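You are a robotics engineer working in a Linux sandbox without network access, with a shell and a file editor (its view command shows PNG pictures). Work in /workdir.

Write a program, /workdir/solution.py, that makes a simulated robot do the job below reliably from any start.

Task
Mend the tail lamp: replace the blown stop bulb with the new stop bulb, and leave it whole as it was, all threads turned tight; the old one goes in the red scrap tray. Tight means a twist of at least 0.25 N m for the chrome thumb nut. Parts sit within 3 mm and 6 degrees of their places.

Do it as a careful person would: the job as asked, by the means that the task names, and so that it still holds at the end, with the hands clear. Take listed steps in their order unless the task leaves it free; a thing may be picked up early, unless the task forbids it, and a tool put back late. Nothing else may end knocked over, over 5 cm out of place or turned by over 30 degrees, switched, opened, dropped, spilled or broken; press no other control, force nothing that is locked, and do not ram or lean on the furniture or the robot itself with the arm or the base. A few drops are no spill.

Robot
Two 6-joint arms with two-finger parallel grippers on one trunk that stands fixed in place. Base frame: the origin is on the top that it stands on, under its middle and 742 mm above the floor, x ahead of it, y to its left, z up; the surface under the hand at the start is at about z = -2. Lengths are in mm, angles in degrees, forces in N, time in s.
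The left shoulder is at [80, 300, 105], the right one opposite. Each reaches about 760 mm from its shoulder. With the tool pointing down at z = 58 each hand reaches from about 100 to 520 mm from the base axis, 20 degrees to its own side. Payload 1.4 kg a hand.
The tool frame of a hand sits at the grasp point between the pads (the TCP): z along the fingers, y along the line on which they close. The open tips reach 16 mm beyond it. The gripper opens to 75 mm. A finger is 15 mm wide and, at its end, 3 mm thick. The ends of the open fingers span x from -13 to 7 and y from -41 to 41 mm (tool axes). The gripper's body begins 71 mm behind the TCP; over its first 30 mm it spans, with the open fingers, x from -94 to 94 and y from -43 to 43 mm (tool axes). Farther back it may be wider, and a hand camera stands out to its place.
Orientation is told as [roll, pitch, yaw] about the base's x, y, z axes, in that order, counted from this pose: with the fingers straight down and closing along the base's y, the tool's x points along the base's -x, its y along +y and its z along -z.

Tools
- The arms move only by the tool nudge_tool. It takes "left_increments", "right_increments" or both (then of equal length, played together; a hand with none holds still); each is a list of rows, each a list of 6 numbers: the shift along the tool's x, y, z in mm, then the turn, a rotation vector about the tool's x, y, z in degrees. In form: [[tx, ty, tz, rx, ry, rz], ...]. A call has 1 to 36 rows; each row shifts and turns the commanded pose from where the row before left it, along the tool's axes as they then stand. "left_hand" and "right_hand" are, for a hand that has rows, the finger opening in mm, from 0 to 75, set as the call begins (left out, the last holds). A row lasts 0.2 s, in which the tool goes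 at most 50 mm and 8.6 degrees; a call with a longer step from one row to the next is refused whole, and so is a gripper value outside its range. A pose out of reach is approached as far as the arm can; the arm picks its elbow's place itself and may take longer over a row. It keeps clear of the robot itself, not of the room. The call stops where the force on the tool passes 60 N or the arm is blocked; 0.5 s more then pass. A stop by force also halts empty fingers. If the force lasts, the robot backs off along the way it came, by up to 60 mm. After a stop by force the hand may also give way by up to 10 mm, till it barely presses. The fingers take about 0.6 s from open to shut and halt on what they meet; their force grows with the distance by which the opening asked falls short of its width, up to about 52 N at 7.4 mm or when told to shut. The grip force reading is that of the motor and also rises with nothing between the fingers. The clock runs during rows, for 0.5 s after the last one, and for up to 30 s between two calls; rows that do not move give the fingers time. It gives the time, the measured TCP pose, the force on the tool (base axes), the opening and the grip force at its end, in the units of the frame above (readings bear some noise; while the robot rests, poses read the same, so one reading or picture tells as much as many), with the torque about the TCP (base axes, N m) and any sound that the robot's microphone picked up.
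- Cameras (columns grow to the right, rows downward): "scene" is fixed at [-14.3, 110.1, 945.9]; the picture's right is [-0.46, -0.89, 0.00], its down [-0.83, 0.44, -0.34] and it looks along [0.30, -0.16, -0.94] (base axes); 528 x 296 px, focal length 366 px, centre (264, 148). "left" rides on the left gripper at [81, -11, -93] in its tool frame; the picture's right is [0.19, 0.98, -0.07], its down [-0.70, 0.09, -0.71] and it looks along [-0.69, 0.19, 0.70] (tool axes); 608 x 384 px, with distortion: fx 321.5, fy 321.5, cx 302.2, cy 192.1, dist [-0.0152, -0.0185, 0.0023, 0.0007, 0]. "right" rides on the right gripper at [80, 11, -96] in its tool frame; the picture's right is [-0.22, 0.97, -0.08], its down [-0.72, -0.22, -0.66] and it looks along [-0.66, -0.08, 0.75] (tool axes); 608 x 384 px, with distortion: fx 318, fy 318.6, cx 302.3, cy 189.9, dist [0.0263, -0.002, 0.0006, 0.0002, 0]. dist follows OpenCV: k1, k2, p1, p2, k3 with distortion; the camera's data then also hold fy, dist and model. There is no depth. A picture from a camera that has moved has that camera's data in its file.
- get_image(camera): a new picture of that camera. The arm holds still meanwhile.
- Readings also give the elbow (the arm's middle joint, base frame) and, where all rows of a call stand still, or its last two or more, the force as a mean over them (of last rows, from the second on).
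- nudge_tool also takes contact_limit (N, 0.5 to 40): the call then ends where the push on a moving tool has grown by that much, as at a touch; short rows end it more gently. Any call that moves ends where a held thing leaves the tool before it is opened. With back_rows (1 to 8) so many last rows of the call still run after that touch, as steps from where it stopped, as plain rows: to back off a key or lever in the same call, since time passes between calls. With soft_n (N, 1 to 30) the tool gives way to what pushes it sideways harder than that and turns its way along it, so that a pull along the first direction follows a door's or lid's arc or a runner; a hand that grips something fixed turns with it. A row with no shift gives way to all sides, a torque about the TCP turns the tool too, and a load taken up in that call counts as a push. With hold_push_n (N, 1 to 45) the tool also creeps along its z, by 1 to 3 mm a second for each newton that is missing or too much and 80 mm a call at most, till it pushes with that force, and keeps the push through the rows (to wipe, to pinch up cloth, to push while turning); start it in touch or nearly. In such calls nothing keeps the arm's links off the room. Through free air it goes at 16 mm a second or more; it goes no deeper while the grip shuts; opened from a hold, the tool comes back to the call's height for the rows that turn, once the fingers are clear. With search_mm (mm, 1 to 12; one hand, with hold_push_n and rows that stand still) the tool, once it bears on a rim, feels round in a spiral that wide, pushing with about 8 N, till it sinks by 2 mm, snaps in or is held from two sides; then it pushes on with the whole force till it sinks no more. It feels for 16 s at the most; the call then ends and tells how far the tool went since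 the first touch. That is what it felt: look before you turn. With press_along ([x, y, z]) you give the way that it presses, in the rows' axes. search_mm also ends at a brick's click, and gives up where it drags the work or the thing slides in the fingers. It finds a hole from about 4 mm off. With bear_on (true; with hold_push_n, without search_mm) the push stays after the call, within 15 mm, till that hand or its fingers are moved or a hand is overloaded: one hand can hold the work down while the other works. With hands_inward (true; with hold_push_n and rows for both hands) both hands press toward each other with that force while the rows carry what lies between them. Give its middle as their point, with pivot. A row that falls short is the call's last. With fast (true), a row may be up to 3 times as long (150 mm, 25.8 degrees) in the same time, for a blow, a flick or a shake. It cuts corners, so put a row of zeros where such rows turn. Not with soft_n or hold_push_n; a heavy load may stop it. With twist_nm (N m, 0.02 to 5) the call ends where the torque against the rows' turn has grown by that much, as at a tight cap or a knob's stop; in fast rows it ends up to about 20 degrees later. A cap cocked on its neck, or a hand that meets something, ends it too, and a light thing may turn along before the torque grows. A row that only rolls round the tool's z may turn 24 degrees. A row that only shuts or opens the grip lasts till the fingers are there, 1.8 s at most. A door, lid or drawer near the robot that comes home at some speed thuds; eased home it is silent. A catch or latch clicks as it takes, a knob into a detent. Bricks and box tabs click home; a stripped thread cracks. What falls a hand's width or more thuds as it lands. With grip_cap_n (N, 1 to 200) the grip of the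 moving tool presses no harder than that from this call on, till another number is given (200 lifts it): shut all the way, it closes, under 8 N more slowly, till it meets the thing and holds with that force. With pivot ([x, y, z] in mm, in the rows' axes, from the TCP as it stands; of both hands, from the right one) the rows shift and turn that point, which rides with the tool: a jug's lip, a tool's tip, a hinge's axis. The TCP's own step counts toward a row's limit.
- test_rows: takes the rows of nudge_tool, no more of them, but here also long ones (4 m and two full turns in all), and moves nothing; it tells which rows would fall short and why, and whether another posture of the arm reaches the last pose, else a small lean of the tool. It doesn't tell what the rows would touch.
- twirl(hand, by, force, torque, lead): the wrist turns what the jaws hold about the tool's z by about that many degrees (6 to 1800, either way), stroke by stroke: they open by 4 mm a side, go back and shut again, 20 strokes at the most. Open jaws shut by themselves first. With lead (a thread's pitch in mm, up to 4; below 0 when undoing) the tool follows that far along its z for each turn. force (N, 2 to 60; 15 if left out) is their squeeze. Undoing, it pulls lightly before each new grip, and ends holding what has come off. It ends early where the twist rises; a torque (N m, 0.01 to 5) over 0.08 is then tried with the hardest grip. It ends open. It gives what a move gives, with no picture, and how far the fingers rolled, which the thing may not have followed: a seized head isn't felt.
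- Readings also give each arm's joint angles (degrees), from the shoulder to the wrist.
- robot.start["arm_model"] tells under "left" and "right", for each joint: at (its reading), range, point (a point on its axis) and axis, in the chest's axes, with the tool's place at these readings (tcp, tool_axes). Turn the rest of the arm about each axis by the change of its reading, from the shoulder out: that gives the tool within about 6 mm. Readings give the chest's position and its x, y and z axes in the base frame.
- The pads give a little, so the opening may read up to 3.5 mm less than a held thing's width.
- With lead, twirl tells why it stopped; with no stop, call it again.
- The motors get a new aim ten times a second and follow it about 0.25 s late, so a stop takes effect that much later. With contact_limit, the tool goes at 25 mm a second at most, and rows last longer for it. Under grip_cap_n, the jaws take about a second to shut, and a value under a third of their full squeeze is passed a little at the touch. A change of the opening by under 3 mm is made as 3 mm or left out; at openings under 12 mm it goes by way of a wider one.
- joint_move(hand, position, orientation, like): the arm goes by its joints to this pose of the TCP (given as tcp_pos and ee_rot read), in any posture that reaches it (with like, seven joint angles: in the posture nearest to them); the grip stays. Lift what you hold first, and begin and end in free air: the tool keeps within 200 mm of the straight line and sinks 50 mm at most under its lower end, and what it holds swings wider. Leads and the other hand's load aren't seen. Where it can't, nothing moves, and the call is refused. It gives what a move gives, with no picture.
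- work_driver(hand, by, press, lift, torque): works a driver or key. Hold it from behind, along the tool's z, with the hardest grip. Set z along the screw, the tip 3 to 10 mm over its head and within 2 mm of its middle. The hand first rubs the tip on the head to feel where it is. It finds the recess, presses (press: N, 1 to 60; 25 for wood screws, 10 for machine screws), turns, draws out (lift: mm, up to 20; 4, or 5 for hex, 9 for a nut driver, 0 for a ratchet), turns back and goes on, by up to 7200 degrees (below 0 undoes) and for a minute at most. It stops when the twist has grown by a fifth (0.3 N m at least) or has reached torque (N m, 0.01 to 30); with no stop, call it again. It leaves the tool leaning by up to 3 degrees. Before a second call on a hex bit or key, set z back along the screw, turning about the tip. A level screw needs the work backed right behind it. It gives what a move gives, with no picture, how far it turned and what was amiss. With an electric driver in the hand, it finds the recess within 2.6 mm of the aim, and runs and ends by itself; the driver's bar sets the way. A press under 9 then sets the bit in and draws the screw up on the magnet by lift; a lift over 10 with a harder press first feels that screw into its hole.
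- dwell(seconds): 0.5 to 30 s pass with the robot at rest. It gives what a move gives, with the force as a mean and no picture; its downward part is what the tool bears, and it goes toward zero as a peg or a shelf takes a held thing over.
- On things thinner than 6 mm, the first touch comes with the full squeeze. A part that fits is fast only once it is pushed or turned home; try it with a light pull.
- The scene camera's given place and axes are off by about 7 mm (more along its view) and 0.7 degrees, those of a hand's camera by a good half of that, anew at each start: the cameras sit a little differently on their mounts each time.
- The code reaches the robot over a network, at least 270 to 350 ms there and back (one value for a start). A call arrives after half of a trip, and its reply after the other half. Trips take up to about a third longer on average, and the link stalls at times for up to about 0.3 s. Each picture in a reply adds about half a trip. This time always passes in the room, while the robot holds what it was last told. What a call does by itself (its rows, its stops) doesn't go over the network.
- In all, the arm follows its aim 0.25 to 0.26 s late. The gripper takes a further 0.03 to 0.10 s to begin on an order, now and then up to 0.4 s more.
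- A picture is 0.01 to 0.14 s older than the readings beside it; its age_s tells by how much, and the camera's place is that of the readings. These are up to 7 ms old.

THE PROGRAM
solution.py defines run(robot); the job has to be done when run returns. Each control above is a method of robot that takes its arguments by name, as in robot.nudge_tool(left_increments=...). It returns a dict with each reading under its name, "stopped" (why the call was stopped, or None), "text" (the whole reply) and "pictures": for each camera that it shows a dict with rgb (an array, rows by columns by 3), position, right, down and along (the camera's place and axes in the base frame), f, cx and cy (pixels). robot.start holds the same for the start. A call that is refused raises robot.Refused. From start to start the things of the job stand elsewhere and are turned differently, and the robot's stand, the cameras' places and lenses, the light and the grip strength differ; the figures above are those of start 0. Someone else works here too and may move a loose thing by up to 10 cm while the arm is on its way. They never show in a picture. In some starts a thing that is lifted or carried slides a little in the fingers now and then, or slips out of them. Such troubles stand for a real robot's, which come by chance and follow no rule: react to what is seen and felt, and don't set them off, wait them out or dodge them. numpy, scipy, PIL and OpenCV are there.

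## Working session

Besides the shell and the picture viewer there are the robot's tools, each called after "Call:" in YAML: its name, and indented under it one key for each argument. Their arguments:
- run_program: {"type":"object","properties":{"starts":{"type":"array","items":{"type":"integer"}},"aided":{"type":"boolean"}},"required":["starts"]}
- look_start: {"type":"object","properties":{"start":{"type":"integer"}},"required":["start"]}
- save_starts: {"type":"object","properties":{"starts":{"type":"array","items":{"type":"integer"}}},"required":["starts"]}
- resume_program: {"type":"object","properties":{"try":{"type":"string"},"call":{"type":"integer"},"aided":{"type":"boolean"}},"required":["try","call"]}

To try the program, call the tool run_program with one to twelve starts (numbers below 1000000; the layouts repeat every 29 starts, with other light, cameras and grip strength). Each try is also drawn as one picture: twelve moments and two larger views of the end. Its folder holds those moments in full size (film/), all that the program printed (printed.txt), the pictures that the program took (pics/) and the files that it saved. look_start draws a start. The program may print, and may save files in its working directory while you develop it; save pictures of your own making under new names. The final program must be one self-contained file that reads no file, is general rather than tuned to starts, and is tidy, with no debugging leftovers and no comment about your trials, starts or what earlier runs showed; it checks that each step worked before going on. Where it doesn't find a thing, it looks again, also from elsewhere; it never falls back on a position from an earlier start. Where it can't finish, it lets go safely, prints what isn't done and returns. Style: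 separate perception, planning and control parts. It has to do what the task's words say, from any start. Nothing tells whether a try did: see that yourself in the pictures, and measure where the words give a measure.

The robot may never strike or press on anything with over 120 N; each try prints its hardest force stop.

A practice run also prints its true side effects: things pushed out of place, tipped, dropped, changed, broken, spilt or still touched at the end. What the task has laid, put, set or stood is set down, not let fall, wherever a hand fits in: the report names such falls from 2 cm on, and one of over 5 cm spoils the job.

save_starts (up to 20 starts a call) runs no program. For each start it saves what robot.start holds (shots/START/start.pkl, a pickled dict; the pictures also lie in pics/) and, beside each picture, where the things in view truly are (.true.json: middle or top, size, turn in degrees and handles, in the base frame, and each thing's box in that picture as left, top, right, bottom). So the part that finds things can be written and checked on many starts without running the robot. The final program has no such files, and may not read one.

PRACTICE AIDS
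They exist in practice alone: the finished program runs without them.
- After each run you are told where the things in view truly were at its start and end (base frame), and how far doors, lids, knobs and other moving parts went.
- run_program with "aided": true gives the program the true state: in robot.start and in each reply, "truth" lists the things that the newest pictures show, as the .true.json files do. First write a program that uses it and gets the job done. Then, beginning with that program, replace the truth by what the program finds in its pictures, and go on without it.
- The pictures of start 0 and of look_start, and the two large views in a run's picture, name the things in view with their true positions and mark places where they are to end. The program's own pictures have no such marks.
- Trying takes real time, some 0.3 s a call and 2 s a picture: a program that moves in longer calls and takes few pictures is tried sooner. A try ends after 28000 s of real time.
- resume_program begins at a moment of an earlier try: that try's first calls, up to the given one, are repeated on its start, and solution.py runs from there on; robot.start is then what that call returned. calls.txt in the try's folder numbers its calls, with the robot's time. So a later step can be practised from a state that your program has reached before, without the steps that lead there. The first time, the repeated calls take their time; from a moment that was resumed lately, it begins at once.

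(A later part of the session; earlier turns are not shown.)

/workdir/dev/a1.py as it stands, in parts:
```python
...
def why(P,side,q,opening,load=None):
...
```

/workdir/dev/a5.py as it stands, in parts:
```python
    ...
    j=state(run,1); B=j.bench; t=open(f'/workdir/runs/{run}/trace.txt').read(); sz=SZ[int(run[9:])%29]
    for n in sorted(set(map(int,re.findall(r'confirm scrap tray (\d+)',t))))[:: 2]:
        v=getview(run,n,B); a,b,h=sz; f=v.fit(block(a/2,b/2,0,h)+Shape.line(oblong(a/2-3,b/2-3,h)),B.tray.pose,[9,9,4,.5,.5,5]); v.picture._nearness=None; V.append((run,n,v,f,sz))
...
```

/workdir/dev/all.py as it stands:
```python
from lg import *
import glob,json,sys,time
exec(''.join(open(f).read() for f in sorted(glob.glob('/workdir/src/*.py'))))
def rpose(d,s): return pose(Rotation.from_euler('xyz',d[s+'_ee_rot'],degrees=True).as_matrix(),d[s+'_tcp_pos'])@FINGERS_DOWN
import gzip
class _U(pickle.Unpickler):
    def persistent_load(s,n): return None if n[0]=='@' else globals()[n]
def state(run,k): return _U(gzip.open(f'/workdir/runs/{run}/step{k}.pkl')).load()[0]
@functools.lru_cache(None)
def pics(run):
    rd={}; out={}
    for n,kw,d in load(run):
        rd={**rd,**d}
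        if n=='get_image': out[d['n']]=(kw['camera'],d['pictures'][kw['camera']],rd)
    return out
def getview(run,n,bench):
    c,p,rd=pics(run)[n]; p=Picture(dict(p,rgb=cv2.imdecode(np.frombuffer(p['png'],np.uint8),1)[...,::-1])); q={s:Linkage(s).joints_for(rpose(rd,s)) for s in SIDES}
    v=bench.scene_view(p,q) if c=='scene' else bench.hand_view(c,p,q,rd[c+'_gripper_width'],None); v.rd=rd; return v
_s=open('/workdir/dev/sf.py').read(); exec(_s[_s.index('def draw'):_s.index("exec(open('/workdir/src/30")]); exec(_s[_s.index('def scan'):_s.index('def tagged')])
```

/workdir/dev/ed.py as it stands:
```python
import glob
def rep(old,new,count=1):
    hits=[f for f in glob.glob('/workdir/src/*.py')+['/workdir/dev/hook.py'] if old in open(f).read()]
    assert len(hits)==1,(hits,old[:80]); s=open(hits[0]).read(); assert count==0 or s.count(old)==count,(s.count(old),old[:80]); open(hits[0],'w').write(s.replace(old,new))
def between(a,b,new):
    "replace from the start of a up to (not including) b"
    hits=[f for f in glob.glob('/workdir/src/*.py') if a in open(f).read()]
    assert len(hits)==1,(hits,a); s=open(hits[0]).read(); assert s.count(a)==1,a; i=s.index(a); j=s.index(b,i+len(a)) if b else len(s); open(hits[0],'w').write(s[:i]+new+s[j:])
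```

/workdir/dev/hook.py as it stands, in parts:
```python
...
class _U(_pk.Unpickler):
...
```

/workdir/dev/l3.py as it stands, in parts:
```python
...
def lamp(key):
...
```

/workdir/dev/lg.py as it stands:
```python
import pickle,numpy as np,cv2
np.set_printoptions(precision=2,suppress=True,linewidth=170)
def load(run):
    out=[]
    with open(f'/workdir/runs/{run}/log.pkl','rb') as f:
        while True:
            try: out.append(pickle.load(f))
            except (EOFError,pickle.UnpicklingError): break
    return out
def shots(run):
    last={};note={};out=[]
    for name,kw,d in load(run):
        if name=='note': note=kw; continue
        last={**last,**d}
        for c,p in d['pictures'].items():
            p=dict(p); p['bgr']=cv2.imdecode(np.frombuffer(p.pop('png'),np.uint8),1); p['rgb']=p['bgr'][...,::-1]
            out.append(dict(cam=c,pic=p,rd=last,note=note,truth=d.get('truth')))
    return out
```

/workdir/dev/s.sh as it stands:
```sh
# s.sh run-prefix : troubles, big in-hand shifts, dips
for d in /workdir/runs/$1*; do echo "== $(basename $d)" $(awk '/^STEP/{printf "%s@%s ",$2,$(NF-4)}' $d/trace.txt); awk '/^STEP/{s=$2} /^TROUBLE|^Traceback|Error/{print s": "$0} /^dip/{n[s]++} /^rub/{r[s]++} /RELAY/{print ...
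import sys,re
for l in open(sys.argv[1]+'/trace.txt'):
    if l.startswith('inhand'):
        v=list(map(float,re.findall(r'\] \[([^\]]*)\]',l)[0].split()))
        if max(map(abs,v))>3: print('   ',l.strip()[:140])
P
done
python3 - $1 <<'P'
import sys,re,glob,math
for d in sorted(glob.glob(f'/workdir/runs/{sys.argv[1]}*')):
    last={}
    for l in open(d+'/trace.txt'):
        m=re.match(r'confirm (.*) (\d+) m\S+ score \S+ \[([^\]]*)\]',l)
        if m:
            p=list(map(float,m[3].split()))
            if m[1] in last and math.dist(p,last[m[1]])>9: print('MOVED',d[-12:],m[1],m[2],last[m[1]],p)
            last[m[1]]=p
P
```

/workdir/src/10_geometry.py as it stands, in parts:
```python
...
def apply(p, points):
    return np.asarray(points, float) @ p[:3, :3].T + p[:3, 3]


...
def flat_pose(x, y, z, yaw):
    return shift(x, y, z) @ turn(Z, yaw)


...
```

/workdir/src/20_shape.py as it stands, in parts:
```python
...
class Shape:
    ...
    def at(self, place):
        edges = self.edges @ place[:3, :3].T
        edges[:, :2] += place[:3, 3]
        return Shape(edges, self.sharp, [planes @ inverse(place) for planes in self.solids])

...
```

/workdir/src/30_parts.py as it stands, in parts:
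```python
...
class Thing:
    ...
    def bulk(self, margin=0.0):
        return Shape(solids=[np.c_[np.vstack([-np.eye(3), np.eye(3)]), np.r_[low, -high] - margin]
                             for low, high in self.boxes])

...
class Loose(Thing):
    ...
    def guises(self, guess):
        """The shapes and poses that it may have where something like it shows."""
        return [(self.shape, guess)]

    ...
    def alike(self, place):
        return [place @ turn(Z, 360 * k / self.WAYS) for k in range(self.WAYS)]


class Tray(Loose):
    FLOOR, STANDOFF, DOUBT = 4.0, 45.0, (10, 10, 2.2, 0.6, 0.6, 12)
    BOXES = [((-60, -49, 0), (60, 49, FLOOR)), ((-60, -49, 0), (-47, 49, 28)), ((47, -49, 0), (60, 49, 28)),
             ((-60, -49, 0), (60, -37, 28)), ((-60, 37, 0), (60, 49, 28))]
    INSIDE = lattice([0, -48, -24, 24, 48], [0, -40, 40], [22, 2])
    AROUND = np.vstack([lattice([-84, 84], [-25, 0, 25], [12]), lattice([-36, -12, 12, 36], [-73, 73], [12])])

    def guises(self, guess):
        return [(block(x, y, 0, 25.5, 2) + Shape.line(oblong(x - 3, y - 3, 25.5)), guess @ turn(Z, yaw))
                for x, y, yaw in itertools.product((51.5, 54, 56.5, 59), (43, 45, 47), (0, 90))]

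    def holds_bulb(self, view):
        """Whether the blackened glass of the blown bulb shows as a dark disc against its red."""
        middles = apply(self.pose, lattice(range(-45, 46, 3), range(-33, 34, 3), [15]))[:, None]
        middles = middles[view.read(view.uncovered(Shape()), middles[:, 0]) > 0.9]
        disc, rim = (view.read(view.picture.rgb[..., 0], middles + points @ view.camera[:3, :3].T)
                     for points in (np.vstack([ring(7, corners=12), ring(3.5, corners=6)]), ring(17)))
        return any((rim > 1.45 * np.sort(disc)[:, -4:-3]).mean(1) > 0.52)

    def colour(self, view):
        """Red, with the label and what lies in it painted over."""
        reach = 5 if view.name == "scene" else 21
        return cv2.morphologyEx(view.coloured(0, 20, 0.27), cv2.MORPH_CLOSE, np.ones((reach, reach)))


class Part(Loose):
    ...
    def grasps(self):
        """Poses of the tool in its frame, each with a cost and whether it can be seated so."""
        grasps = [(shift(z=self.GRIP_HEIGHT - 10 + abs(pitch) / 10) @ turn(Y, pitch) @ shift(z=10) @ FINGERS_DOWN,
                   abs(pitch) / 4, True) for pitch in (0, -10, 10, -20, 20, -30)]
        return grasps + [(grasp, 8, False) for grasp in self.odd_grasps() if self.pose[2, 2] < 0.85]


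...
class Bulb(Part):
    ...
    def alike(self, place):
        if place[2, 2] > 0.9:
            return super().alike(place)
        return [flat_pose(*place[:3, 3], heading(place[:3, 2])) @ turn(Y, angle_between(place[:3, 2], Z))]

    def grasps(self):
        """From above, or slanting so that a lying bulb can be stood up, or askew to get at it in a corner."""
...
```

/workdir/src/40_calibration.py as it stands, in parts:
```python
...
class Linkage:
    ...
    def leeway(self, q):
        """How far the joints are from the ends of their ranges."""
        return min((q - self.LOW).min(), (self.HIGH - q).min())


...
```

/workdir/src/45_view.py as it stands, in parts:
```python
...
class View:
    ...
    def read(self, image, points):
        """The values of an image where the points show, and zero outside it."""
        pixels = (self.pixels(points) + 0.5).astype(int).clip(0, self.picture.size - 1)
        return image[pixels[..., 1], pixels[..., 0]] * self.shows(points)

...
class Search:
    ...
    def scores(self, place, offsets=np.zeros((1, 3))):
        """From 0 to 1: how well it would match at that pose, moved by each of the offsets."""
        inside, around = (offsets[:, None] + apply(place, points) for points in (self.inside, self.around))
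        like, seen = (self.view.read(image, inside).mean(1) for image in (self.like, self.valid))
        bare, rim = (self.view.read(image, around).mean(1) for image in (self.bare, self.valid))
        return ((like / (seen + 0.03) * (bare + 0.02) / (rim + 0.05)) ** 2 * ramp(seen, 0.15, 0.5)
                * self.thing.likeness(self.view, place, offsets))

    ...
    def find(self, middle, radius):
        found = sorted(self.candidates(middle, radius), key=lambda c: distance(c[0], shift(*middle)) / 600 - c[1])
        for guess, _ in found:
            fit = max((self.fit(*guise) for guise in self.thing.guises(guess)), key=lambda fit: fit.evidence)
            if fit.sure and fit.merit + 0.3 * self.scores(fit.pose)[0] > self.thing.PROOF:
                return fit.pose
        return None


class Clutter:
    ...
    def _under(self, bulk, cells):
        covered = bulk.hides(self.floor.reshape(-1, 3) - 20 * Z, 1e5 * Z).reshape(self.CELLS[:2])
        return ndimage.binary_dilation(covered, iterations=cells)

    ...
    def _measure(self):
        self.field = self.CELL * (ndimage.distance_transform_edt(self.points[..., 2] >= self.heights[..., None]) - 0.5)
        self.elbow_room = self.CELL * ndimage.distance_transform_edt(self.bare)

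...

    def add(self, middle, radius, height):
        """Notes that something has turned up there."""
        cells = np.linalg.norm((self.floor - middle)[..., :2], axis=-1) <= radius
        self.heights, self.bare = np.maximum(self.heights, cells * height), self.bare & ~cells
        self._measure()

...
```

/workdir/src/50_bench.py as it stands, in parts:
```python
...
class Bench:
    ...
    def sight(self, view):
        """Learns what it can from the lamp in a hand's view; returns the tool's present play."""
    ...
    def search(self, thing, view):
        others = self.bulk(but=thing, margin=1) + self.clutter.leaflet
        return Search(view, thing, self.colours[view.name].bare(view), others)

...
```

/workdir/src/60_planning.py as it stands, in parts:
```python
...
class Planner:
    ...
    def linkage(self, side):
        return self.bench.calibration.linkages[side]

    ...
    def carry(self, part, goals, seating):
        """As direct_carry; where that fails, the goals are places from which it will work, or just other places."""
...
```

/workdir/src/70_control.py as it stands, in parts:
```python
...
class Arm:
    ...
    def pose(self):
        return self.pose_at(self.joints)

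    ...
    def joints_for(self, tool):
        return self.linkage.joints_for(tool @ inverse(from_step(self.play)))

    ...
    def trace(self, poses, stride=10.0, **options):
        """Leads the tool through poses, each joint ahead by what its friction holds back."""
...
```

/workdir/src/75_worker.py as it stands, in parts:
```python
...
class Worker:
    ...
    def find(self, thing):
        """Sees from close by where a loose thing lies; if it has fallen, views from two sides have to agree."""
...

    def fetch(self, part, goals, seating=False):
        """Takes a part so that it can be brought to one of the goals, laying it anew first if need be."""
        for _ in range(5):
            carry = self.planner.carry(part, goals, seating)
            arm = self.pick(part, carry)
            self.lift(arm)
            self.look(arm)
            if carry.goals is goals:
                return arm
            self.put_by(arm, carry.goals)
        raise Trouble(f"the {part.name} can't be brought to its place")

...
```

Call:
run_program:
  starts: [127,128,129,130,131,132]
  aided: true

```text
start 127: the program ran to its end; ended at 1658 s after 622 calls; force stops 0; side effects: none; picture: runs/029_start127/film.png
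truly, at the start (base frame, mm): amber tail lens middle [251.0, 168.0, 65.0], turned -91.0 degrees; red tail lens middle [250.0, 90.0, 65.0], turned -91.0 degrees; chrome lamp surround middle [250.0, 129.0, 54.0], turned -91.0 degrees; new stop bulb middle [330.0, -109.0, 9.0], turned 40.0 degrees; chrome thumb nut middle [253.0, 242.0, 67.0], turned -117.0 degrees; chrome thumb nut middle [248.0, 17.0, 67.0], turned 74.0 degrees; tail lamp leaflet middle [479.0, 152.0, 124.0], turned -84.0 degrees; spares block middle [255.0, -204.0, 10.0], turned 41.0 degrees; insulating tape roll middle [576.0, -417.0, 7.0], turned -76.0 degrees; red scrap tray middle [303.0, 416.0, 10.0], turned -109.0 degrees; primer aerosol middle [568.0, -519.0, 97.0], turned -145.0 degrees
truly, at the end (base frame, mm): amber tail lens middle [251.0, 168.0, 65.0], turned -91.0 degrees; red tail lens middle [249.0, 91.0, 65.0], turned -91.0 degrees; chrome lamp surround middle [250.0, 129.0, 54.0], turned -91.0 degrees; chrome thumb nut middle [253.0, 242.0, 66.0], turned -157.0 degrees; chrome thumb nut middle [248.0, 17.0, 66.0], turned -82.0 degrees; blown stop bulb middle [308.0, 421.0, 12.0], turned 82.0 degrees; red scrap tray inside top [307.0, 417.0, 2.0], turned -109.0 degrees; red scrap tray middle [307.0, 417.0, 10.0], turned -109.0 degrees; spares block middle [255.0, -204.0, 10.0], turned 41.0 degrees; primer aerosol middle [568.0, -519.0, 97.0], turned -145.0 degrees; insulating tape roll middle [576.0, -417.0, 7.0], turned -76.0 degrees

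start 128: the program ran to its end; ended at 1586 s after 571 calls; force stops 0; side effects: none; picture: runs/029_start128/film.png
truly, at the start (base frame, mm): amber tail lens middle [273.0, -50.0, 61.0], turned -80.0 degrees; red tail lens middle [286.0, -124.0, 61.0], turned -80.0 degrees; chrome lamp surround middle [279.0, -87.0, 50.0], turned -80.0 degrees; new stop bulb middle [363.0, -224.0, 6.0], turned 8.0 degrees; chrome thumb nut middle [261.0, 20.0, 61.0], turned -80.0 degrees; chrome thumb nut middle [298.0, -194.0, 61.0], turned -80.0 degrees; red scrap tray inside top [242.0, 202.0, 0.0], turned -93.0 degrees; spares block middle [359.0, -376.0, 7.0], turned -78.0 degrees; red scrap tray middle [242.0, 202.0, 8.0], turned -93.0 degrees; bearing grease tub middle [472.0, 543.0, 41.0], turned -15.0 degrees; tail lamp leaflet middle [536.0, -32.0, 126.0], turned -76.0 degrees; insulating tape roll middle [716.0, -559.0, 6.0], turned -110.0 degrees
truly, at the end (base frame, mm): amber tail lens middle [273.0, -50.0, 61.0], turned -80.0 degrees; red tail lens middle [286.0, -124.0, 61.0], turned -80.0 degrees; chrome lamp surround middle [279.0, -88.0, 50.0], turned -80.0 degrees; chrome thumb nut middle [261.0, 20.0, 61.0], turned 48.0 degrees; chrome thumb nut middle [298.0, -194.0, 61.0], turned -53.0 degrees; blown stop bulb middle [244.0, 212.0, 10.0], turned 6.0 degrees; red scrap tray inside top [243.0, 204.0, 0.0], turned -93.0 degrees; spares block middle [359.0, -376.0, 7.0], turned -78.0 degrees; red scrap tray middle [243.0, 204.0, 8.0], turned -93.0 degrees; bearing grease tub middle [472.0, 543.0, 41.0], turned -15.0 degrees

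start 129: the program ran to its end; ended at 1654 s after 604 calls; force stops 0; side effects: none; picture: runs/029_start129/film.png
truly, at the start (base frame, mm): amber tail lens middle [300.0, 39.0, 64.0], turned -93.0 degrees; red tail lens middle [296.0, -46.0, 64.0], turned -93.0 degrees; chrome lamp surround middle [298.0, -4.0, 52.0], turned -93.0 degrees; new stop bulb middle [128.0, -55.0, 2.0], turned -90.0 degrees; chrome thumb nut middle [305.0, 121.0, 65.0], turned -93.0 degrees; chrome thumb nut middle [291.0, -128.0, 66.0], turned -119.0 degrees; red scrap tray inside top [285.0, 205.0, -6.0], turned -153.0 degrees; spares block middle [332.0, -263.0, 3.0], turned -114.0 degrees; red scrap tray middle [285.0, 205.0, 3.0], turned -153.0 degrees; tail lamp leaflet middle [499.0, -11.0, 129.0], turned -87.0 degrees; insulating tape roll middle [565.0, -525.0, -1.0], turned -141.0 degrees; bearing grease tub middle [635.0, 578.0, 31.0], turned -34.0 degrees; primer aerosol middle [619.0, -657.0, 86.0], turned -149.0 degrees
truly, at the end (base frame, mm): amber tail lens middle [300.0, 39.0, 64.0], turned -93.0 degrees; red tail lens middle [296.0, -47.0, 64.0], turned -93.0 degrees; chrome lamp surround middle [298.0, -4.0, 52.0], turned -93.0 degrees; chrome thumb nut middle [305.0, 121.0, 65.0], turned -68.0 degrees; chrome thumb nut middle [291.0, -128.0, 65.0], turned 157.0 degrees; blown stop bulb middle [286.0, 200.0, 6.0], turned 174.0 degrees; red scrap tray inside top [285.0, 205.0, -6.0], turned -153.0 degrees; spares block middle [332.0, -263.0, 3.0], turned -114.0 degrees; red scrap tray middle [285.0, 205.0, 3.0], turned -153.0 degrees

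start 130: the program ran to its end; ended at 1078 s after 379 calls; force stops 0; side effects: none; picture: runs/029_start130/film.png
truly, at the start (base frame, mm): amber tail lens middle [281.0, 10.0, 63.0], turned -89.0 degrees; red tail lens middle [282.0, -74.0, 63.0], turned -89.0 degrees; chrome lamp surround middle [282.0, -32.0, 51.0], turned -89.0 degrees; new stop bulb middle [410.0, -179.0, 1.0], turned -81.0 degrees; chrome thumb nut middle [279.0, 90.0, 65.0], turned -37.0 degrees; chrome thumb nut middle [284.0, -154.0, 64.0], turned -89.0 degrees; red scrap tray inside top [304.0, 145.0, -5.0], turned -157.0 degrees; spares block middle [283.0, -366.0, 3.0], turned -32.0 degrees; red scrap tray middle [304.0, 145.0, 4.0], turned -157.0 degrees; tail lamp leaflet middle [600.0, -163.0, 115.0], turned -89.0 degrees; bearing grease tub middle [592.0, 607.0, 32.0], turned -78.0 degrees; primer aerosol middle [656.0, -653.0, 95.0], turned -92.0 degrees
truly, at the end (base frame, mm): amber tail lens middle [281.0, 10.0, 63.0], turned -89.0 degrees; red tail lens middle [370.0, -323.0, 10.0], turned 135.0 degrees; chrome lamp surround middle [146.0, -37.0, -5.0], turned -89.0 degrees; new stop bulb middle [282.0, -74.0, 50.0], turned -74.0 degrees; chrome thumb nut middle [262.0, 247.0, -2.0], turned 152.0 degrees; chrome thumb nut middle [251.0, -223.0, -2.0], turned -1.0 degrees; blown stop bulb middle [298.0, 130.0, 6.0], turned -75.0 degrees; red scrap tray inside top [307.0, 147.0, -5.0], turned -157.0 degrees; spares block middle [283.0, -366.0, 3.0], turned -32.0 degrees; red scrap tray middle [307.0, 147.0, 4.0], turned -157.0 degrees
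Not done: put back the red lens, and what follows it (the red lens can't be reached).

start 131: the program ran to its end; ended at 1738 s after 617 calls; force stops 0; side effects: none; picture: runs/029_start131/film.png
truly, at the start (base frame, mm): amber tail lens middle [240.0, 99.0, 63.0], turned -91.0 degrees; red tail lens middle [239.0, 24.0, 63.0], turned -91.0 degrees; chrome lamp surround middle [240.0, 61.0, 52.0], turned -91.0 degrees; new stop bulb middle [148.0, -181.0, 8.0], turned -69.0 degrees; chrome thumb nut middle [241.0, 171.0, 65.0], turned -80.0 degrees; chrome thumb nut middle [239.0, -48.0, 65.0], turned -71.0 degrees; red scrap tray inside top [305.0, 253.0, 2.0], turned 60.0 degrees; red scrap tray middle [305.0, 253.0, 11.0], turned 60.0 degrees; spares block middle [294.0, -234.0, 9.0], turned -69.0 degrees; tail lamp leaflet middle [494.0, 112.0, 125.0], turned -95.0 degrees; insulating tape roll middle [599.0, -409.0, 7.0], turned -65.0 degrees; primer aerosol middle [563.0, -531.0, 92.0], turned -110.0 degrees; bearing grease tub middle [552.0, 663.0, 40.0], turned -69.0 degrees
truly, at the end (base frame, mm): amber tail lens middle [240.0, 99.0, 63.0], turned -91.0 degrees; red tail lens middle [240.0, 24.0, 63.0], turned -91.0 degrees; chrome lamp surround middle [239.0, 62.0, 52.0], turned -91.0 degrees; chrome thumb nut middle [241.0, 171.0, 63.0], turned 28.0 degrees; chrome thumb nut middle [239.0, -48.0, 63.0], turned 86.0 degrees; blown stop bulb middle [302.0, 257.0, 12.0], turned 20.0 degrees; red scrap tray inside top [306.0, 252.0, 2.0], turned 60.0 degrees; red scrap tray middle [306.0, 252.0, 11.0], turned 60.0 degrees; spares block middle [294.0, -234.0, 9.0], turned -69.0 degrees; primer aerosol middle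 [563.0, -531.0, 92.0], turned -110.0 degrees

start 132: the program ran to its end; ended at 1837 s after 678 calls; force stops 0; side effects: none; picture: runs/029_start132/film.png
truly, at the start (base frame, mm): amber tail lens middle [273.0, 37.0, 67.0], turned -83.0 degrees; red tail lens middle [283.0, -49.0, 67.0], turned -83.0 degrees; chrome lamp surround middle [278.0, -6.0, 54.0], turned -83.0 degrees; new stop bulb middle [207.0, -317.0, 3.0], turned -133.0 degrees; chrome thumb nut middle [263.0, 119.0, 69.0], turned 111.0 degrees; chrome thumb nut middle [292.0, -131.0, 69.0], turned -15.0 degrees; red scrap tray inside top [246.0, 179.0, -4.0], turned -72.0 degrees; spares block middle [378.0, -305.0, 5.0], turned -116.0 degrees; red scrap tray middle [246.0, 179.0, 5.0], turned -72.0 degrees; tail lamp leaflet middle [476.0, -15.0, 133.0], turned -87.0 degrees; bearing grease tub middle [526.0, 614.0, 36.0], turned -87.0 degrees; insulating tape roll middle [707.0, -449.0, 1.0], turned -74.0 degrees; primer aerosol middle [650.0, -556.0, 89.0], turned -83.0 degrees
truly, at the end (base frame, mm): amber tail lens middle [273.0, 37.0, 67.0], turned -83.0 degrees; red tail lens middle [283.0, -49.0, 67.0], turned -84.0 degrees; chrome lamp surround middle [278.0, -6.0, 54.0], turned -83.0 degrees; chrome thumb nut middle [263.0, 119.0, 67.0], turned 51.0 degrees; chrome thumb nut middle [292.0, -131.0, 67.0], turned -149.0 degrees; blown stop bulb middle [238.0, 179.0, 8.0], turned -54.0 degrees; red scrap tray inside top [248.0, 181.0, -4.0], turned -72.0 degrees; spares block middle [378.0, -305.0, 5.0], turned -116.0 degrees; red scrap tray middle [248.0, 181.0, 5.0], turned -72.0 degrees; bearing grease tub middle [526.0, 614.0, 36.0], turned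 -87.0 degrees
```

```bash
cd /workdir; sh dev/s.sh 029 | cut -c1-170
```

```text
== 029_start127 0@0 1@39 2@118 3@184 4@209 5@232 6@256 7@338 8@366 9@396 10@511 11@621
6: RELAY
dips6=1/1 dips7=1/ dips8=1/ dips9=2/1 dips10=1/ 
    inhand nut at the amber end [(0.58, 59), (0.67, 59)] [-1.26 -0.01  3.71 -0.07  1.93 -0.  ]  ERR [-0.  -0.3  0.5] ttilt 0
    inhand new bulb [(0.67, 87), (0.63, 79)] [ 0.14 -0.38 -2.33 -0.59  4.27 -0.  ]  ERR [ 0.8 -2.5 -0.4] ttilt 80
    inhand new bulb [(0.64, 78), (0.65, 80)] [-1.34  0.    0.21 -0.36 -6.11  0.  ]  ERR [0.2 1.  1.2] ttilt 4
== 029_start128 0@0 1@38 2@107 3@173 4@192 5@217 6@240 7@315 8@344 9@377 10@472 11@570
6: RELAY
dips6=2/2 dips7=1/1 dips8=1/1 dips9=1/ dips10=1/1 
    inhand blown bulb [(0.55, 69), (0.66, 64)] [-3.75  0.22 -3.73 -0.22 -2.32 -0.  ]  ERR [-0.1  4.  -0.4] ttilt 23
    inhand new bulb [(0.56, 82), (0.59, 77)] [ 0.53 -0.1   0.15  0.52 -3.3   0.  ]  ERR [-0.6 -0.4  0.7] ttilt 1
== 029_start129 0@0 1@36 2@109 3@170 4@195 5@218 6@243 7@342 8@371 9@404 10@494 11@603
6: RELAY
dips6=4/4 dips7=1/1 dips8=1/1 dips9=1/ dips10=1/ 
    inhand blown bulb [(0.6, 81), (0.63, 77)] [ 0.94 -0.58 -0.09  3.23 -1.12  0.  ]  ERR [-0.3 -0.3  0.5] ttilt 3
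    inhand new bulb [(0.56, 91), (0.62, 110)] [-3.42  0.57 -0.32 -0.13 -0.31  0.  ]  ERR [-0.2 -2.8 -0.1] ttilt 1
== 029_start130 0@0 1@37 2@111 3@199 4@221 5@242 6@268 7@366
6: RELAY
7: TROUBLE 370 the red lens can't be reached
7: TROUBLE 372 the red lens can't be reached
7: TROUBLE 374 the red lens can't be reached
7: TROUBLE 376 the red lens can't be reached
7: TROUBLE 378 the red lens can't be reached
dips6=4/4 
== 029_start131 0@0 1@37 2@107 3@184 4@208 5@231 6@254 7@343 8@375 9@409 10@509 11@616
dips6=4/3 dips7=1/ dips8=1/ dips9=1/ dips10=1/1 
    inhand new bulb [(0.61, 77), (0.62, 92)] [-1.3   0.09  0.39 -0.67 -3.53 -0.  ]  ERR [-0.3  0.4  1.6] ttilt 1
    inhand new bulb [(0.6, 88), (0.58, 85)] [-1.8   0.21 -0.34  0.28  3.01  0.  ]  ERR [ 0.5 -2.7  1.2] ttilt 3
    inhand red lens [(0.63, 164), (0.63, 167)] [-0.66  0.16 -0.33  0.   -3.46 -0.2 ]  ERR [ 0.6 -2.9  0.4] ttilt 0
== 029_start132 0@0 1@41 2@110 3@188 4@208 5@229 6@253 7@376 8@407 9@443 10@558 11@677
0: TROUBLE 38 the hand has no free way
dips6=8/8 dips7=1/2 dips8=1/1 dips9=1/ dips10=2/1 
    inhand new bulb [(0.65, 117), (0.65, 114)] [-2.24  0.22 -0.52  1.33  5.15  0.  ]  ERR [-0.  -3.2  0.3] ttilt 3
MOVED 029_start127 scrap tray 256 [305.8, 406.3, -4.3] [314.9, 406.8, -9.6]
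MOVED 029_start127 new bulb 279 [318.6, -128.7, 11.6] [327.4, -50.2, 12.0]
MOVED 029_start128 new bulb 261 [356.6, -244.9, 11.9] [389.4, -118.4, 14.1]
MOVED 029_start129 scrap tray 243 [281.8, 203.4, -0.5] [283.0, 197.9, -7.8]
MOVED 029_start129 new bulb 262 [115.9, -50.5, 11.9] [169.6, -131.7, 13.9]
MOVED 029_start130 scrap tray 254 [293.9, 146.4, -2.4] [283.9, 131.1, 1.6]
MOVED 029_start130 scrap tray 266 [283.9, 131.1, 1.6] [295.3, 150.3, -0.2]
MOVED 029_start130 new bulb 292 [398.8, -172.8, 11.8] [159.5, -221.2, 12.3]
MOVED 029_start130 red lens 368 [327.8, -270.5, 0.6] [345.2, -321.6, 2.6]
MOVED 029_start131 scrap tray 254 [300.6, 246.9, 2.2] [306.0, 239.9, -5.2]
```

```bash
cd /workdir; grep -A40 '^STEP 7' runs/029_start130/trace.txt | grep -v '^  #' | head -8 | cut -c1-170; cd dev; cat a2.py | head -30; cat > c1.py <<'E'
from a1 import *
run='029_start130'; j=state(run,7); b=j.bench; P=j.planner; p=b.lamp.lens
p.pose=flat_pose(345.2,-321.6,1,0)
import re
l=[l for l in open(f'/workdir/runs/{run}/trace.txt') if l.startswith('confirm red lens 370')][0]; p.pose=flat_pose(*map(float,re.search(r'\[([^\]]*)\]',l)[1].split()),float(re.search(r'yaw (\S+)',l)[1]))
p.in_hand=np.eye(4)
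for g,own,_ in p.grasps():
    for s in p.alike(p.pose):
        q=P.linkage('right').joints_for(s@g); print(own,round(P.linkage('right').leeway(q)),why(P,'right',q,p.opening))
E
python3 c1.py; python3 o.py 029_start130 2 1 608x384 368:- 370:-
```

```text
STEP 7 put back the red lens call 366 t 998.5 cpu 126
sight 368 right m0.71/14 play [0. 0. 0. 0. 0. 0.] size 276.7 z 9.1
confirm red lens 368 m0.52 score 0.44 [ 345.2 -321.6    2.6] tilt 0.2 yaw 135.7  ERR [-0.4  0.6  2.8] ttilt 0
sight 370 right m0.71/44 play [0. 0. 0. 0. 0. 0.] size 276.7 z 9.1
confirm red lens 370 m0.54 score 0.89 [ 346.6 -323.4    1.3] tilt 0.3 yaw 134.2  ERR [ 1.  -1.2  1.5] ttilt 0
TROUBLE 370 the red lens can't be reached
sight 372 right m0.74/37 play [0. 0. 0. 0. 0. 0.] size 276.7 z 9.1
confirm red lens 372 m0.56 score 0.89 [ 346.4 -323.4    1.4] tilt 0.2 yaw 134.3  ERR [ 0.8 -1.2  1.6] ttilt 0
from all import *
out=[]
for run,k in [(a.split(':')[0],int(a.split(':')[1])) for a in sys.argv[1:]]:
    j=state(run,k); C=j.bench.clutter
    im=cv2.applyColorMap((C.heights/320*255).clip(0,255).astype(np.uint8),cv2.COLORMAP_JET)[::-1,::-1]; im=cv2.resize(im,None,fx=4,fy=4,interpolation=0)
    for t in j.bench.things():
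        for p in apply(t.pose,t.cloud()): cv2.circle(im,(int((720-p[1])*.4+2),int((690-p[0])*.4+2)),1,(255,255,255),-1)
    n=[n for n,p in pics(run).items() if p[0]=='scene'][0]; s=cv2.imdecode(np.frombuffer(pics(run)[n][1]['png'],np.uint8),1)
    out.append(np.hstack([im,cv2.resize(s,(500,280))]))
cv2.imwrite('/workdir/dev/m.png',np.vstack(out))
0.0 -15 ('clutter', np.float64(-3.9), array([-15.,  39.,   2.,   0.]), array([ 308.2, -339.8,   25.3]))
0.0 31 ('clutter', np.float64(-2.6), array([ -4., -39.,   2.,   0.]), array([ 321.4, -353.5,   25.3]))
2.5 -20 ('clutter', np.float64(-4.0), array([-15.,  39.,   2.,   0.]), array([ 309.3, -341. ,   28.8]))
2.5 41 ('clutter', np.float64(-4.0), array([  7., -41., -13.,   0.]), array([ 309.6, -344.2,   39.7]))
2.5 -11 ('clutter', np.float64(-3.3), array([-51.,  55., -46.,   0.]), array([ 265.4, -318.8,   64.6]))
2.5 21 ('clutter', np.float64(-2.4), array([  7., -39.,   2.,   0.]), array([ 314.8, -346.6,   27.4]))
5.0 -25 ('clutter', np.float64(-3.9), array([-4., 39.,  2.,  0.]), array([ 317.9, -349.9,   28.2]))
5.0 50 ('clutter', np.float64(-4.0), array([ -4., -39.,   2.,   0.]), array([ 319.4, -351.3,   28.2]))
5.0 -8 ('clutter', np.float64(-4.0), array([ -5.,  41., -13.,   0.]), array([ 308.4, -343. ,   39.2]))
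5.0 11 ('clutter', np.float64(-2.7), array([ -4., -37.,  16.,   0.]), array([ 321.3, -350.4,   12.3]))
7.5 -30 ('clutter', np.float64(-4.0), array([-4., 39.,  2.,  0.]), array([ 319. , -351. ,   29.2]))
7.5 47 ('clutter', np.float64(-4.0), array([ -4., -39.,   2.,   0.]), array([ 318.3, -350.2,   29.2]))
```

View /workdir/dev/m.png

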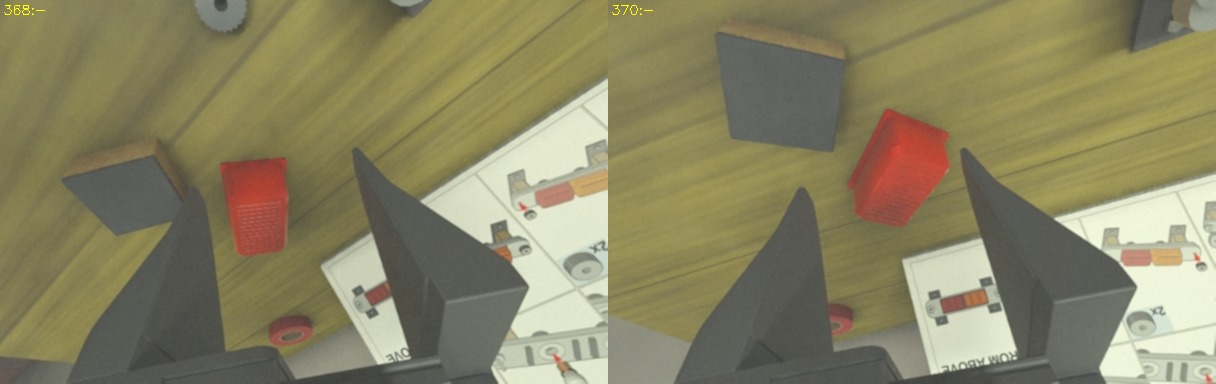

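```bash
cd /workdir/dev && cat > e1.py <<'E'
from ed import *
rep('''    def add(self, middle, radius, height):
''','''    def pare(self, region):
        """Takes a cell's width off all sides of what stands in that region."""
        self.heights = np.where(self._under(region, 1), ndimage.grey_erosion(self.heights, 3), self.heights)
        self._measure()

    def add(self, middle, radius, height):
''')
rep('''    def fetch(self, part, goals, seating=False):
''','''    def choose_carry(self, part, goals, seating):
        """Round a part that seems hemmed in, the margin kept from unknown things is given up bit by bit."""
        for _ in range(3):
            with contextlib.suppress(Trouble):
                return self.planner.carry(part, goals, seating)
            self.bench.clutter.pare(part.bulk(margin=45).at(part.pose))
        return self.planner.carry(part, goals, seating)

    def fetch(self, part, goals, seating=False):
''')
rep('''            carry = self.planner.carry(part, goals, seating)
            arm = self.pick''','''            carry = self.choose_carry(part, goals, seating)
            arm = self.pick''')
E
python3 e1.py; cat > c1.py <<'E'
from a1 import *
run='029_start130'; j=state(run,7); b=j.bench; P=j.planner; p=b.lamp.lens
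p.pose=flat_pose(346.6,-323.4,1,134.2); t=time.time(); g=[(q,0.) for q in p.alike(p.seat)]
c=j.choose_carry(p,g,True); print(c.side,c.cost,c.goals is g,time.time()-t)
E
python3 c1.py; cd ..; grep -h 'confirm scrap' runs/029*/trace.txt runs/022*/trace.txt | sed 's/confirm scrap tray//; s/ttilt 0//' | cut -c1-120
```

```text
right 5.032763401942993 True 9.348285913467407
 35 m0.61 score 0.87 [307.1 405.4  -4. ] tilt 1.2 yaw 70.9 
 246 m0.65 score 0.85 [305.8 406.3  -4.3] tilt 1.0 yaw 71.1  ERR [ 2.8  1.4 -2.4] 
 256 m0.61 score 0.86 [314.9 406.8  -9.6] tilt 1.3 yaw 70.7  ERR [ 7.6  1.3 -7.7] 
 35 m0.57 score 0.71 [240.9 192.4  -3.4] tilt 1.4 yaw 86.9 
 230 m0.59 score 0.61 [241.7 200.2  -6.3] tilt 0.8 yaw -93.1  ERR [ 1.1  7.6 -4.2] 
 240 m0.56 score 0.54 [244.8 199.1  -6.4] tilt 0.7 yaw 86.6  ERR [ 3.2  4.5 -4.3] 
 34 m0.72 score 0.75 [282.6 203.6  -1.4] tilt 1.0 yaw 27.5 
 235 m0.76 score 0.81 [281.8 203.4  -0.5] tilt 1.2 yaw -152.4  ERR [-0.3 -0.6  0.7] 
 243 m0.67 score 0.84 [283.  197.9  -7.8] tilt 0.5 yaw -152.7  ERR [ 1.2 -6.1 -6.6] 
 34 m0.62 score 0.84 [293.9 146.4  -2.4] tilt 1.1 yaw 21.6 
 254 m0.64 score 0.33 [283.9 131.1   1.6] tilt 1.2 yaw 112.2  ERR [ -5.8 -16.1   1.9] 
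 266 m0.60 score 0.85 [295.3 150.3  -0.2] tilt 1.1 yaw 22.2  ERR [2.5 1.4 0.1] 
 34 m0.67 score 0.87 [300.1 247.3   1.7] tilt 0.9 yaw 60.0 
 244 m0.70 score 0.84 [300.6 246.9   2.2] tilt 0.9 yaw 59.9  ERR [-0.7 -0.1  3.1] 
 254 m0.56 score 0.68 [306.  239.9  -5.2] tilt 1.0 yaw 59.3  ERR [ 4.1 -6.1 -4.4] 
 38 m0.56 score 0.86 [256.  197.    3.5] tilt 0.6 yaw 107.5 
 244 m0.67 score 0.81 [258.1 194.4  -1.7] tilt 0.6 yaw 107.8  ERR [-0.1  2.5 -1.2] 
 253 m0.65 score 0.84 [260.9 195.4  -1.4] tilt 1.6 yaw 107.9  ERR [ 0.5  1.4 -0.9] 
 34 m0.69 score 0.88 [312.3 419.9  -1.1] tilt 1.5 yaw 97.8 
 245 m0.54 score 0.44 [3.175e+02 4.063e+02 4.000e-01] tilt 0.8 yaw -172.3  ERR [  5.3 -11.1   1.9] 
 253 m0.67 score 0.85 [310.9 418.8   4.1] tilt 1.0 yaw 97.6  ERR [-2.7  2.6  5.7] 
 37 m0.61 score 0.83 [255.1 366.3  -3.9] tilt 1.0 yaw 165.4 
 244 m0.35 score 0 NO 
 246 m0.60 score 0.8 [253.5 363.6   2.8] tilt 0.8 yaw 164.9  ERR [0.3 0.2 4.2] 
 249 m0.25 score 0 NO 
 251 m0.53 score 0.62 [255.1 367.8  -5.7] tilt 1.3 yaw 165.2  ERR [ 1.8  4.2 -4.3] 
 253 m0.23 score 0 NO 
 256 m0.65 score 0.75 [252.5 363.6   0.6] tilt 0.2 yaw 165.2  ERR [-0.6  0.2  2. ] 
 259 m0.52 score 0.39 [257.7 368.   -3.6] tilt 1.3 yaw -15.3  ERR [ 4.3  4.5 -2.2] 
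 268 m0.54 score 0.75 [252.5 362.6   1.4] tilt 1.9 yaw 165.2  ERR [-0.8 -1.2  2.8] 
 35 m0.57 score 0.87 [252.7 176.1  -0.5] tilt 0.8 yaw 75.3 
 231 m0.57 score 0.41 [261.6 165.4  -6.7] tilt 0.1 yaw 166.3  ERR [  7.7 -10.1  -4.8] 
 241 m0.64 score 0.65 [260.8 182.5  -5.9] tilt 0.4 yaw 76.0  ERR [ 5.  5. -4.] 
 34 m0.73 score 0.88 [385.5 302.8  -3.1] tilt 0.7 yaw 160.4 
 244 m0.72 score 0.84 [383.3 304.2  -1. ] tilt 0.7 yaw 160.3  ERR [0.3 1.8 0. ] 
 252 m0.72 score 0.83 [386.4 303.1  -2.1] tilt 0.8 yaw 160.1  ERR [ 3.5  0.7 -1. ] 
 35 m0.63 score 0.88 [306.  350.5   2.5] tilt 0.5 yaw 113.5 
 227 m0.65 score 0.84 [313.1 355.8  -3.8] tilt 0.9 yaw 114.1  ERR [ 1.4  2.1 -2.2] 
 236 m0.66 score 0.84 [313.5 357.7  -3.5] tilt 0.7 yaw 113.8  ERR [-0.1  2.8 -1.9] 
 34 m0.66 score 0.75 [402.2 214.7  -7.5] tilt 0.9 yaw 71.2 
 212 m0.37 score 0.6 [407.9 217.1  -2.2] tilt 0.9 yaw 70.4  ERR [9.1 3.8 0.1] 
 227 m0.65 score 0.53 [402.  213.6  -6.6] tilt 1.1 yaw -109.0  ERR [ 3.3  0.5 -4.4] 
```

```bash
cd /workdir/dev && cat lg.py rec.py | head -60; cat > c1.py <<'E'
import glob,json,numpy as np
S=set()
for f in glob.glob('/workdir/shots/*/pics/*scene.true.json'):
    d=json.load(open(f)); d=d if isinstance(d,list) else d.get('things',d)
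    for t in d:
        if 'tray' in t['name'] and 'size' in t: S.add(tuple(t['size']))
print(sorted(S))
E
python3 c1.py
```

```text
import pickle,numpy as np,cv2
np.set_printoptions(precision=2,suppress=True,linewidth=170)
def load(run):
    out=[]
    with open(f'/workdir/runs/{run}/log.pkl','rb') as f:
        while True:
            try: out.append(pickle.load(f))
            except (EOFError,pickle.UnpicklingError): break
    return out
def shots(run):
    last={};note={};out=[]
    for name,kw,d in load(run):
        if name=='note': note=kw; continue
        last={**last,**d}
        for c,p in d['pictures'].items():
            p=dict(p); p['bgr']=cv2.imdecode(np.frombuffer(p.pop('png'),np.uint8),1); p['rgb']=p['bgr'][...,::-1]
            out.append(dict(cam=c,pic=p,rd=last,note=note,truth=d.get('truth')))
    return out
import pickle as _pk, time as _time
_STD=('tcp_pos','ee_rot','_force','mean force','_torque','gripper_width','joint angles','elbow','chest','time_s','joints allow','taken')
def say(*a):
    with open('trace.txt','a') as f, np.printoptions(precision=2,suppress=True,linewidth=200): print(*a,file=f)
def dump(name,kw,d):
    with open('log.pkl','ab') as f: _pk.dump((name,kw,d),f)
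def note(**kw): dump('note',kw,{'pictures':{}})
class Rec:
    def __init__(s,robot):
        s._r=robot; s.start=robot.start; s.Refused=robot.Refused; s._add('start',{},robot.start); s.n=0; s.truth=robot.start.get('truth')
    def _add(s,name,kw,rep):
        d={k:v for k,v in rep.items() if k!='pictures'}
        d['pictures']={c:{**{k:v for k,v in p.items() if k!='rgb'},'png':cv2.imencode('.png',np.ascontiguousarray(p['rgb'][...,::-1]))[1].tobytes()} for c,p in rep.get('pictures',{}).items()}
        dump(name,kw,d)
    def __getattr__(s,name):
        if name.startswith('_'): raise AttributeError(name)
        def call(**kw):
            rep=getattr(s._r,name)(**kw); s.n+=1; rep['n']=s.n; s._add(name,kw,rep); s.truth=rep.get('truth') or s.truth
            side=kw.get('hand') or ('left' if 'left_increments' in kw else 'right')
            ex=' / '.join(l for l in rep['text'].split('\n') if not any(k in l.split(':')[0] for k in _STD))
            a=' '.join(f"{k}={len(v) if 'incre' in k else np.round(v,2) if not isinstance(v,(str,bool)) else v}" for k,v in kw.items()).replace('_increments','')
            if 'time_s' in rep: say(f"  #{s.n} {name[:5]} {a} t={rep['time_s']}",*[np.array(rep[side+'_'+k]) for k in ('tcp_pos','ee_rot','force')],'w',rep[side+'_gripper_width'],rep[side+'_finger_force'],('>> '+ex) if ex else '')
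            else: say(f"  #{s.n} {name[:5]} {a}",ex)
            return rep
        return call
    def things(s):
        T={}
        for t in s.truth or []: T.setdefault(t['name'],[]).append(t)
        return T
[(94.0, 80.0), (95.0, 82.0), (95.0, 85.0), (96.0, 83.0), (97.0, 88.0), (100.0, 78.0), (100.0, 83.0), (101.0, 77.0), (101.0, 78.0), (101.0, 79.0), (102.0, 88.0, 25.0), (102.0, 94.0, 26.0), (103.0, 86.0), (103.0, 88.0), (103.0, 90.0, 27.0), (103.0, 91.0, 25.0), (104.0, 78.0), (104.0, 96.0, 27.0), (105.0, 80.0), (106.0, 78.0), (106.0, 80.0), (106.0, 87.0), (107.0, 85.0), (107.0, 86.0), (108.0, 85.0, 26.0), (108.0, 91.0, 25.0), (109.0, 79.0), (109.0, 84.0), (109.0, 84.0, 25.0), (109.0, 86.0, 25.0), (109.0, 86.0, 27.0), (110.0, 77.0), (110.0, 83.0, 28.0), (111.0, 94.0, 25.0), (111.0, 96.0, 26.0), (111.0, 97.0, 25.0), (113.0, 84.0, 24.0), (113.0, 85.0, 25.0), (113.0, 88.0, 26.0), (113.0, 88.0, 28.0), (114.0, 86.0, 25.0), (114.0, 88.0, 25.0), (114.0, 95.0, 27.0), (115.0, 94.0, 28.0), (115.0, 95.0, 25.0), (115.0, 95.0, 26.0), (116.0, 93.0, 26.0), (117.0, 86.0, 24.0), (118.0, 92.0, 25.0), (119.0, 84.0, 24.0), (119.0, 85.0, 25.0)]
```

```bash
cd /workdir/dev && cat > e1.py <<'E'
from ed import *
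rep("(10, 10, 2.2, 0.6, 0.6, 12)","(10, 10, 0.4, 0.6, 0.6, 12)")
rep("itertools.product((51.5, 54, 56.5, 59), (43, 45, 47), (0, 90))","itertools.product((51.5, 54, 56.5, 59), (42.5, 45, 47.5), (0, 90))")
rep('''            fit = max((self.fit(*guise) for guise in self.thing.guises(guess)), key=lambda fit: fit.evidence)
''','''            fits = (self.fit(*guise) for guise in self.thing.guises(guess))
            fit = max(fits, key=lambda fit: fit.evidence * (0.5 + self.scores(fit.pose)[0]))
''')
E
python3 e1.py; cat > tr.py <<'E'
from a1 import *
import re
for d in sorted(glob.glob('/workdir/runs/02[29]*')):
    run=d.split('/')[-1]; j,_,_,G=_U(gzip.open(d+'/step5.pkl')).load(); b=j.bench; C=b.clutter; out=[]
    for n in map(int,re.findall(r'confirm scrap tray (\d+)',open(d+'/trace.txt').read())):
        v=getview(run,n,b); b.sight(v); S=b.search(b.tray,v); p=S.find(b.tray.pose[:3,3],200)
        t=[t for t in v.rd['truth'] if 'tray' in t['name'] and 'centre' in t][0]
        out.append('NO' if p is None else f"{(p[:3,3]-apply(G,t['centre'])*(X+Y)).round().astype(int)} {S.scores(p)[0]:.2f}")
    print(run[-3:],' | '.join(out),flush=True); pics.cache_clear()
E
sed -i 's/^from a1 import \*/from a1 import *\nfrom all import _U/' tr.py; python3 tr.py
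```

```text
121 [ 0  2 -1] 0.88 | [ 0  1 -1] 0.56 | [0 2 0] 0.84
122 [ 2  4 -1] 0.83 | [-1  0 -1] 0.44 | [ 0  0 -1] 0.81 | [2 1 0] 0.44 | [-2  3  1] 0.75 | [1 4 1] 0.41 | [1 4 0] 0.76 | [-1 -2  0] 0.42 | [0 1 0] 0.70
123 [-1  1  0] 0.87 | [ 2 -2  0] 0.44 | [-2  0  0] 0.77
124 [0 3 0] 0.89 | [ 3  1 -1] 0.64 | [ 4  1 -2] 0.83
125 [-1 -1  0] 0.88 | [-1  0  0] 0.64 | [-1  2 -1] 0.85
126 [-1  0 -1] 0.69 | [ 5  0 -1] 0.47 | [-1 -1  0] 0.53
127 [ 0 -2  0] 0.86 | [ 0 -1 -1] 0.67 | [ 0  1 -1] 0.81
128 [0 4 0] 0.76 | [ 2 -1  0] 0.55 | [-1 -3  0] 0.44
129 [0 0 0] 0.73 | [4 1 0] 0.47 | [0 0 0] 0.74
130 [2 0 0] 0.85 | [2 2 0] 0.53 | [3 0 0] 0.81
131 [0 0 1] 0.87 | [0 0 1] 0.67 | [ 1  0 -1] 0.83
132 [0 3 1] 0.86 | [-1  4  0] 0.39 | [ 1  1 -1] 0.79
```

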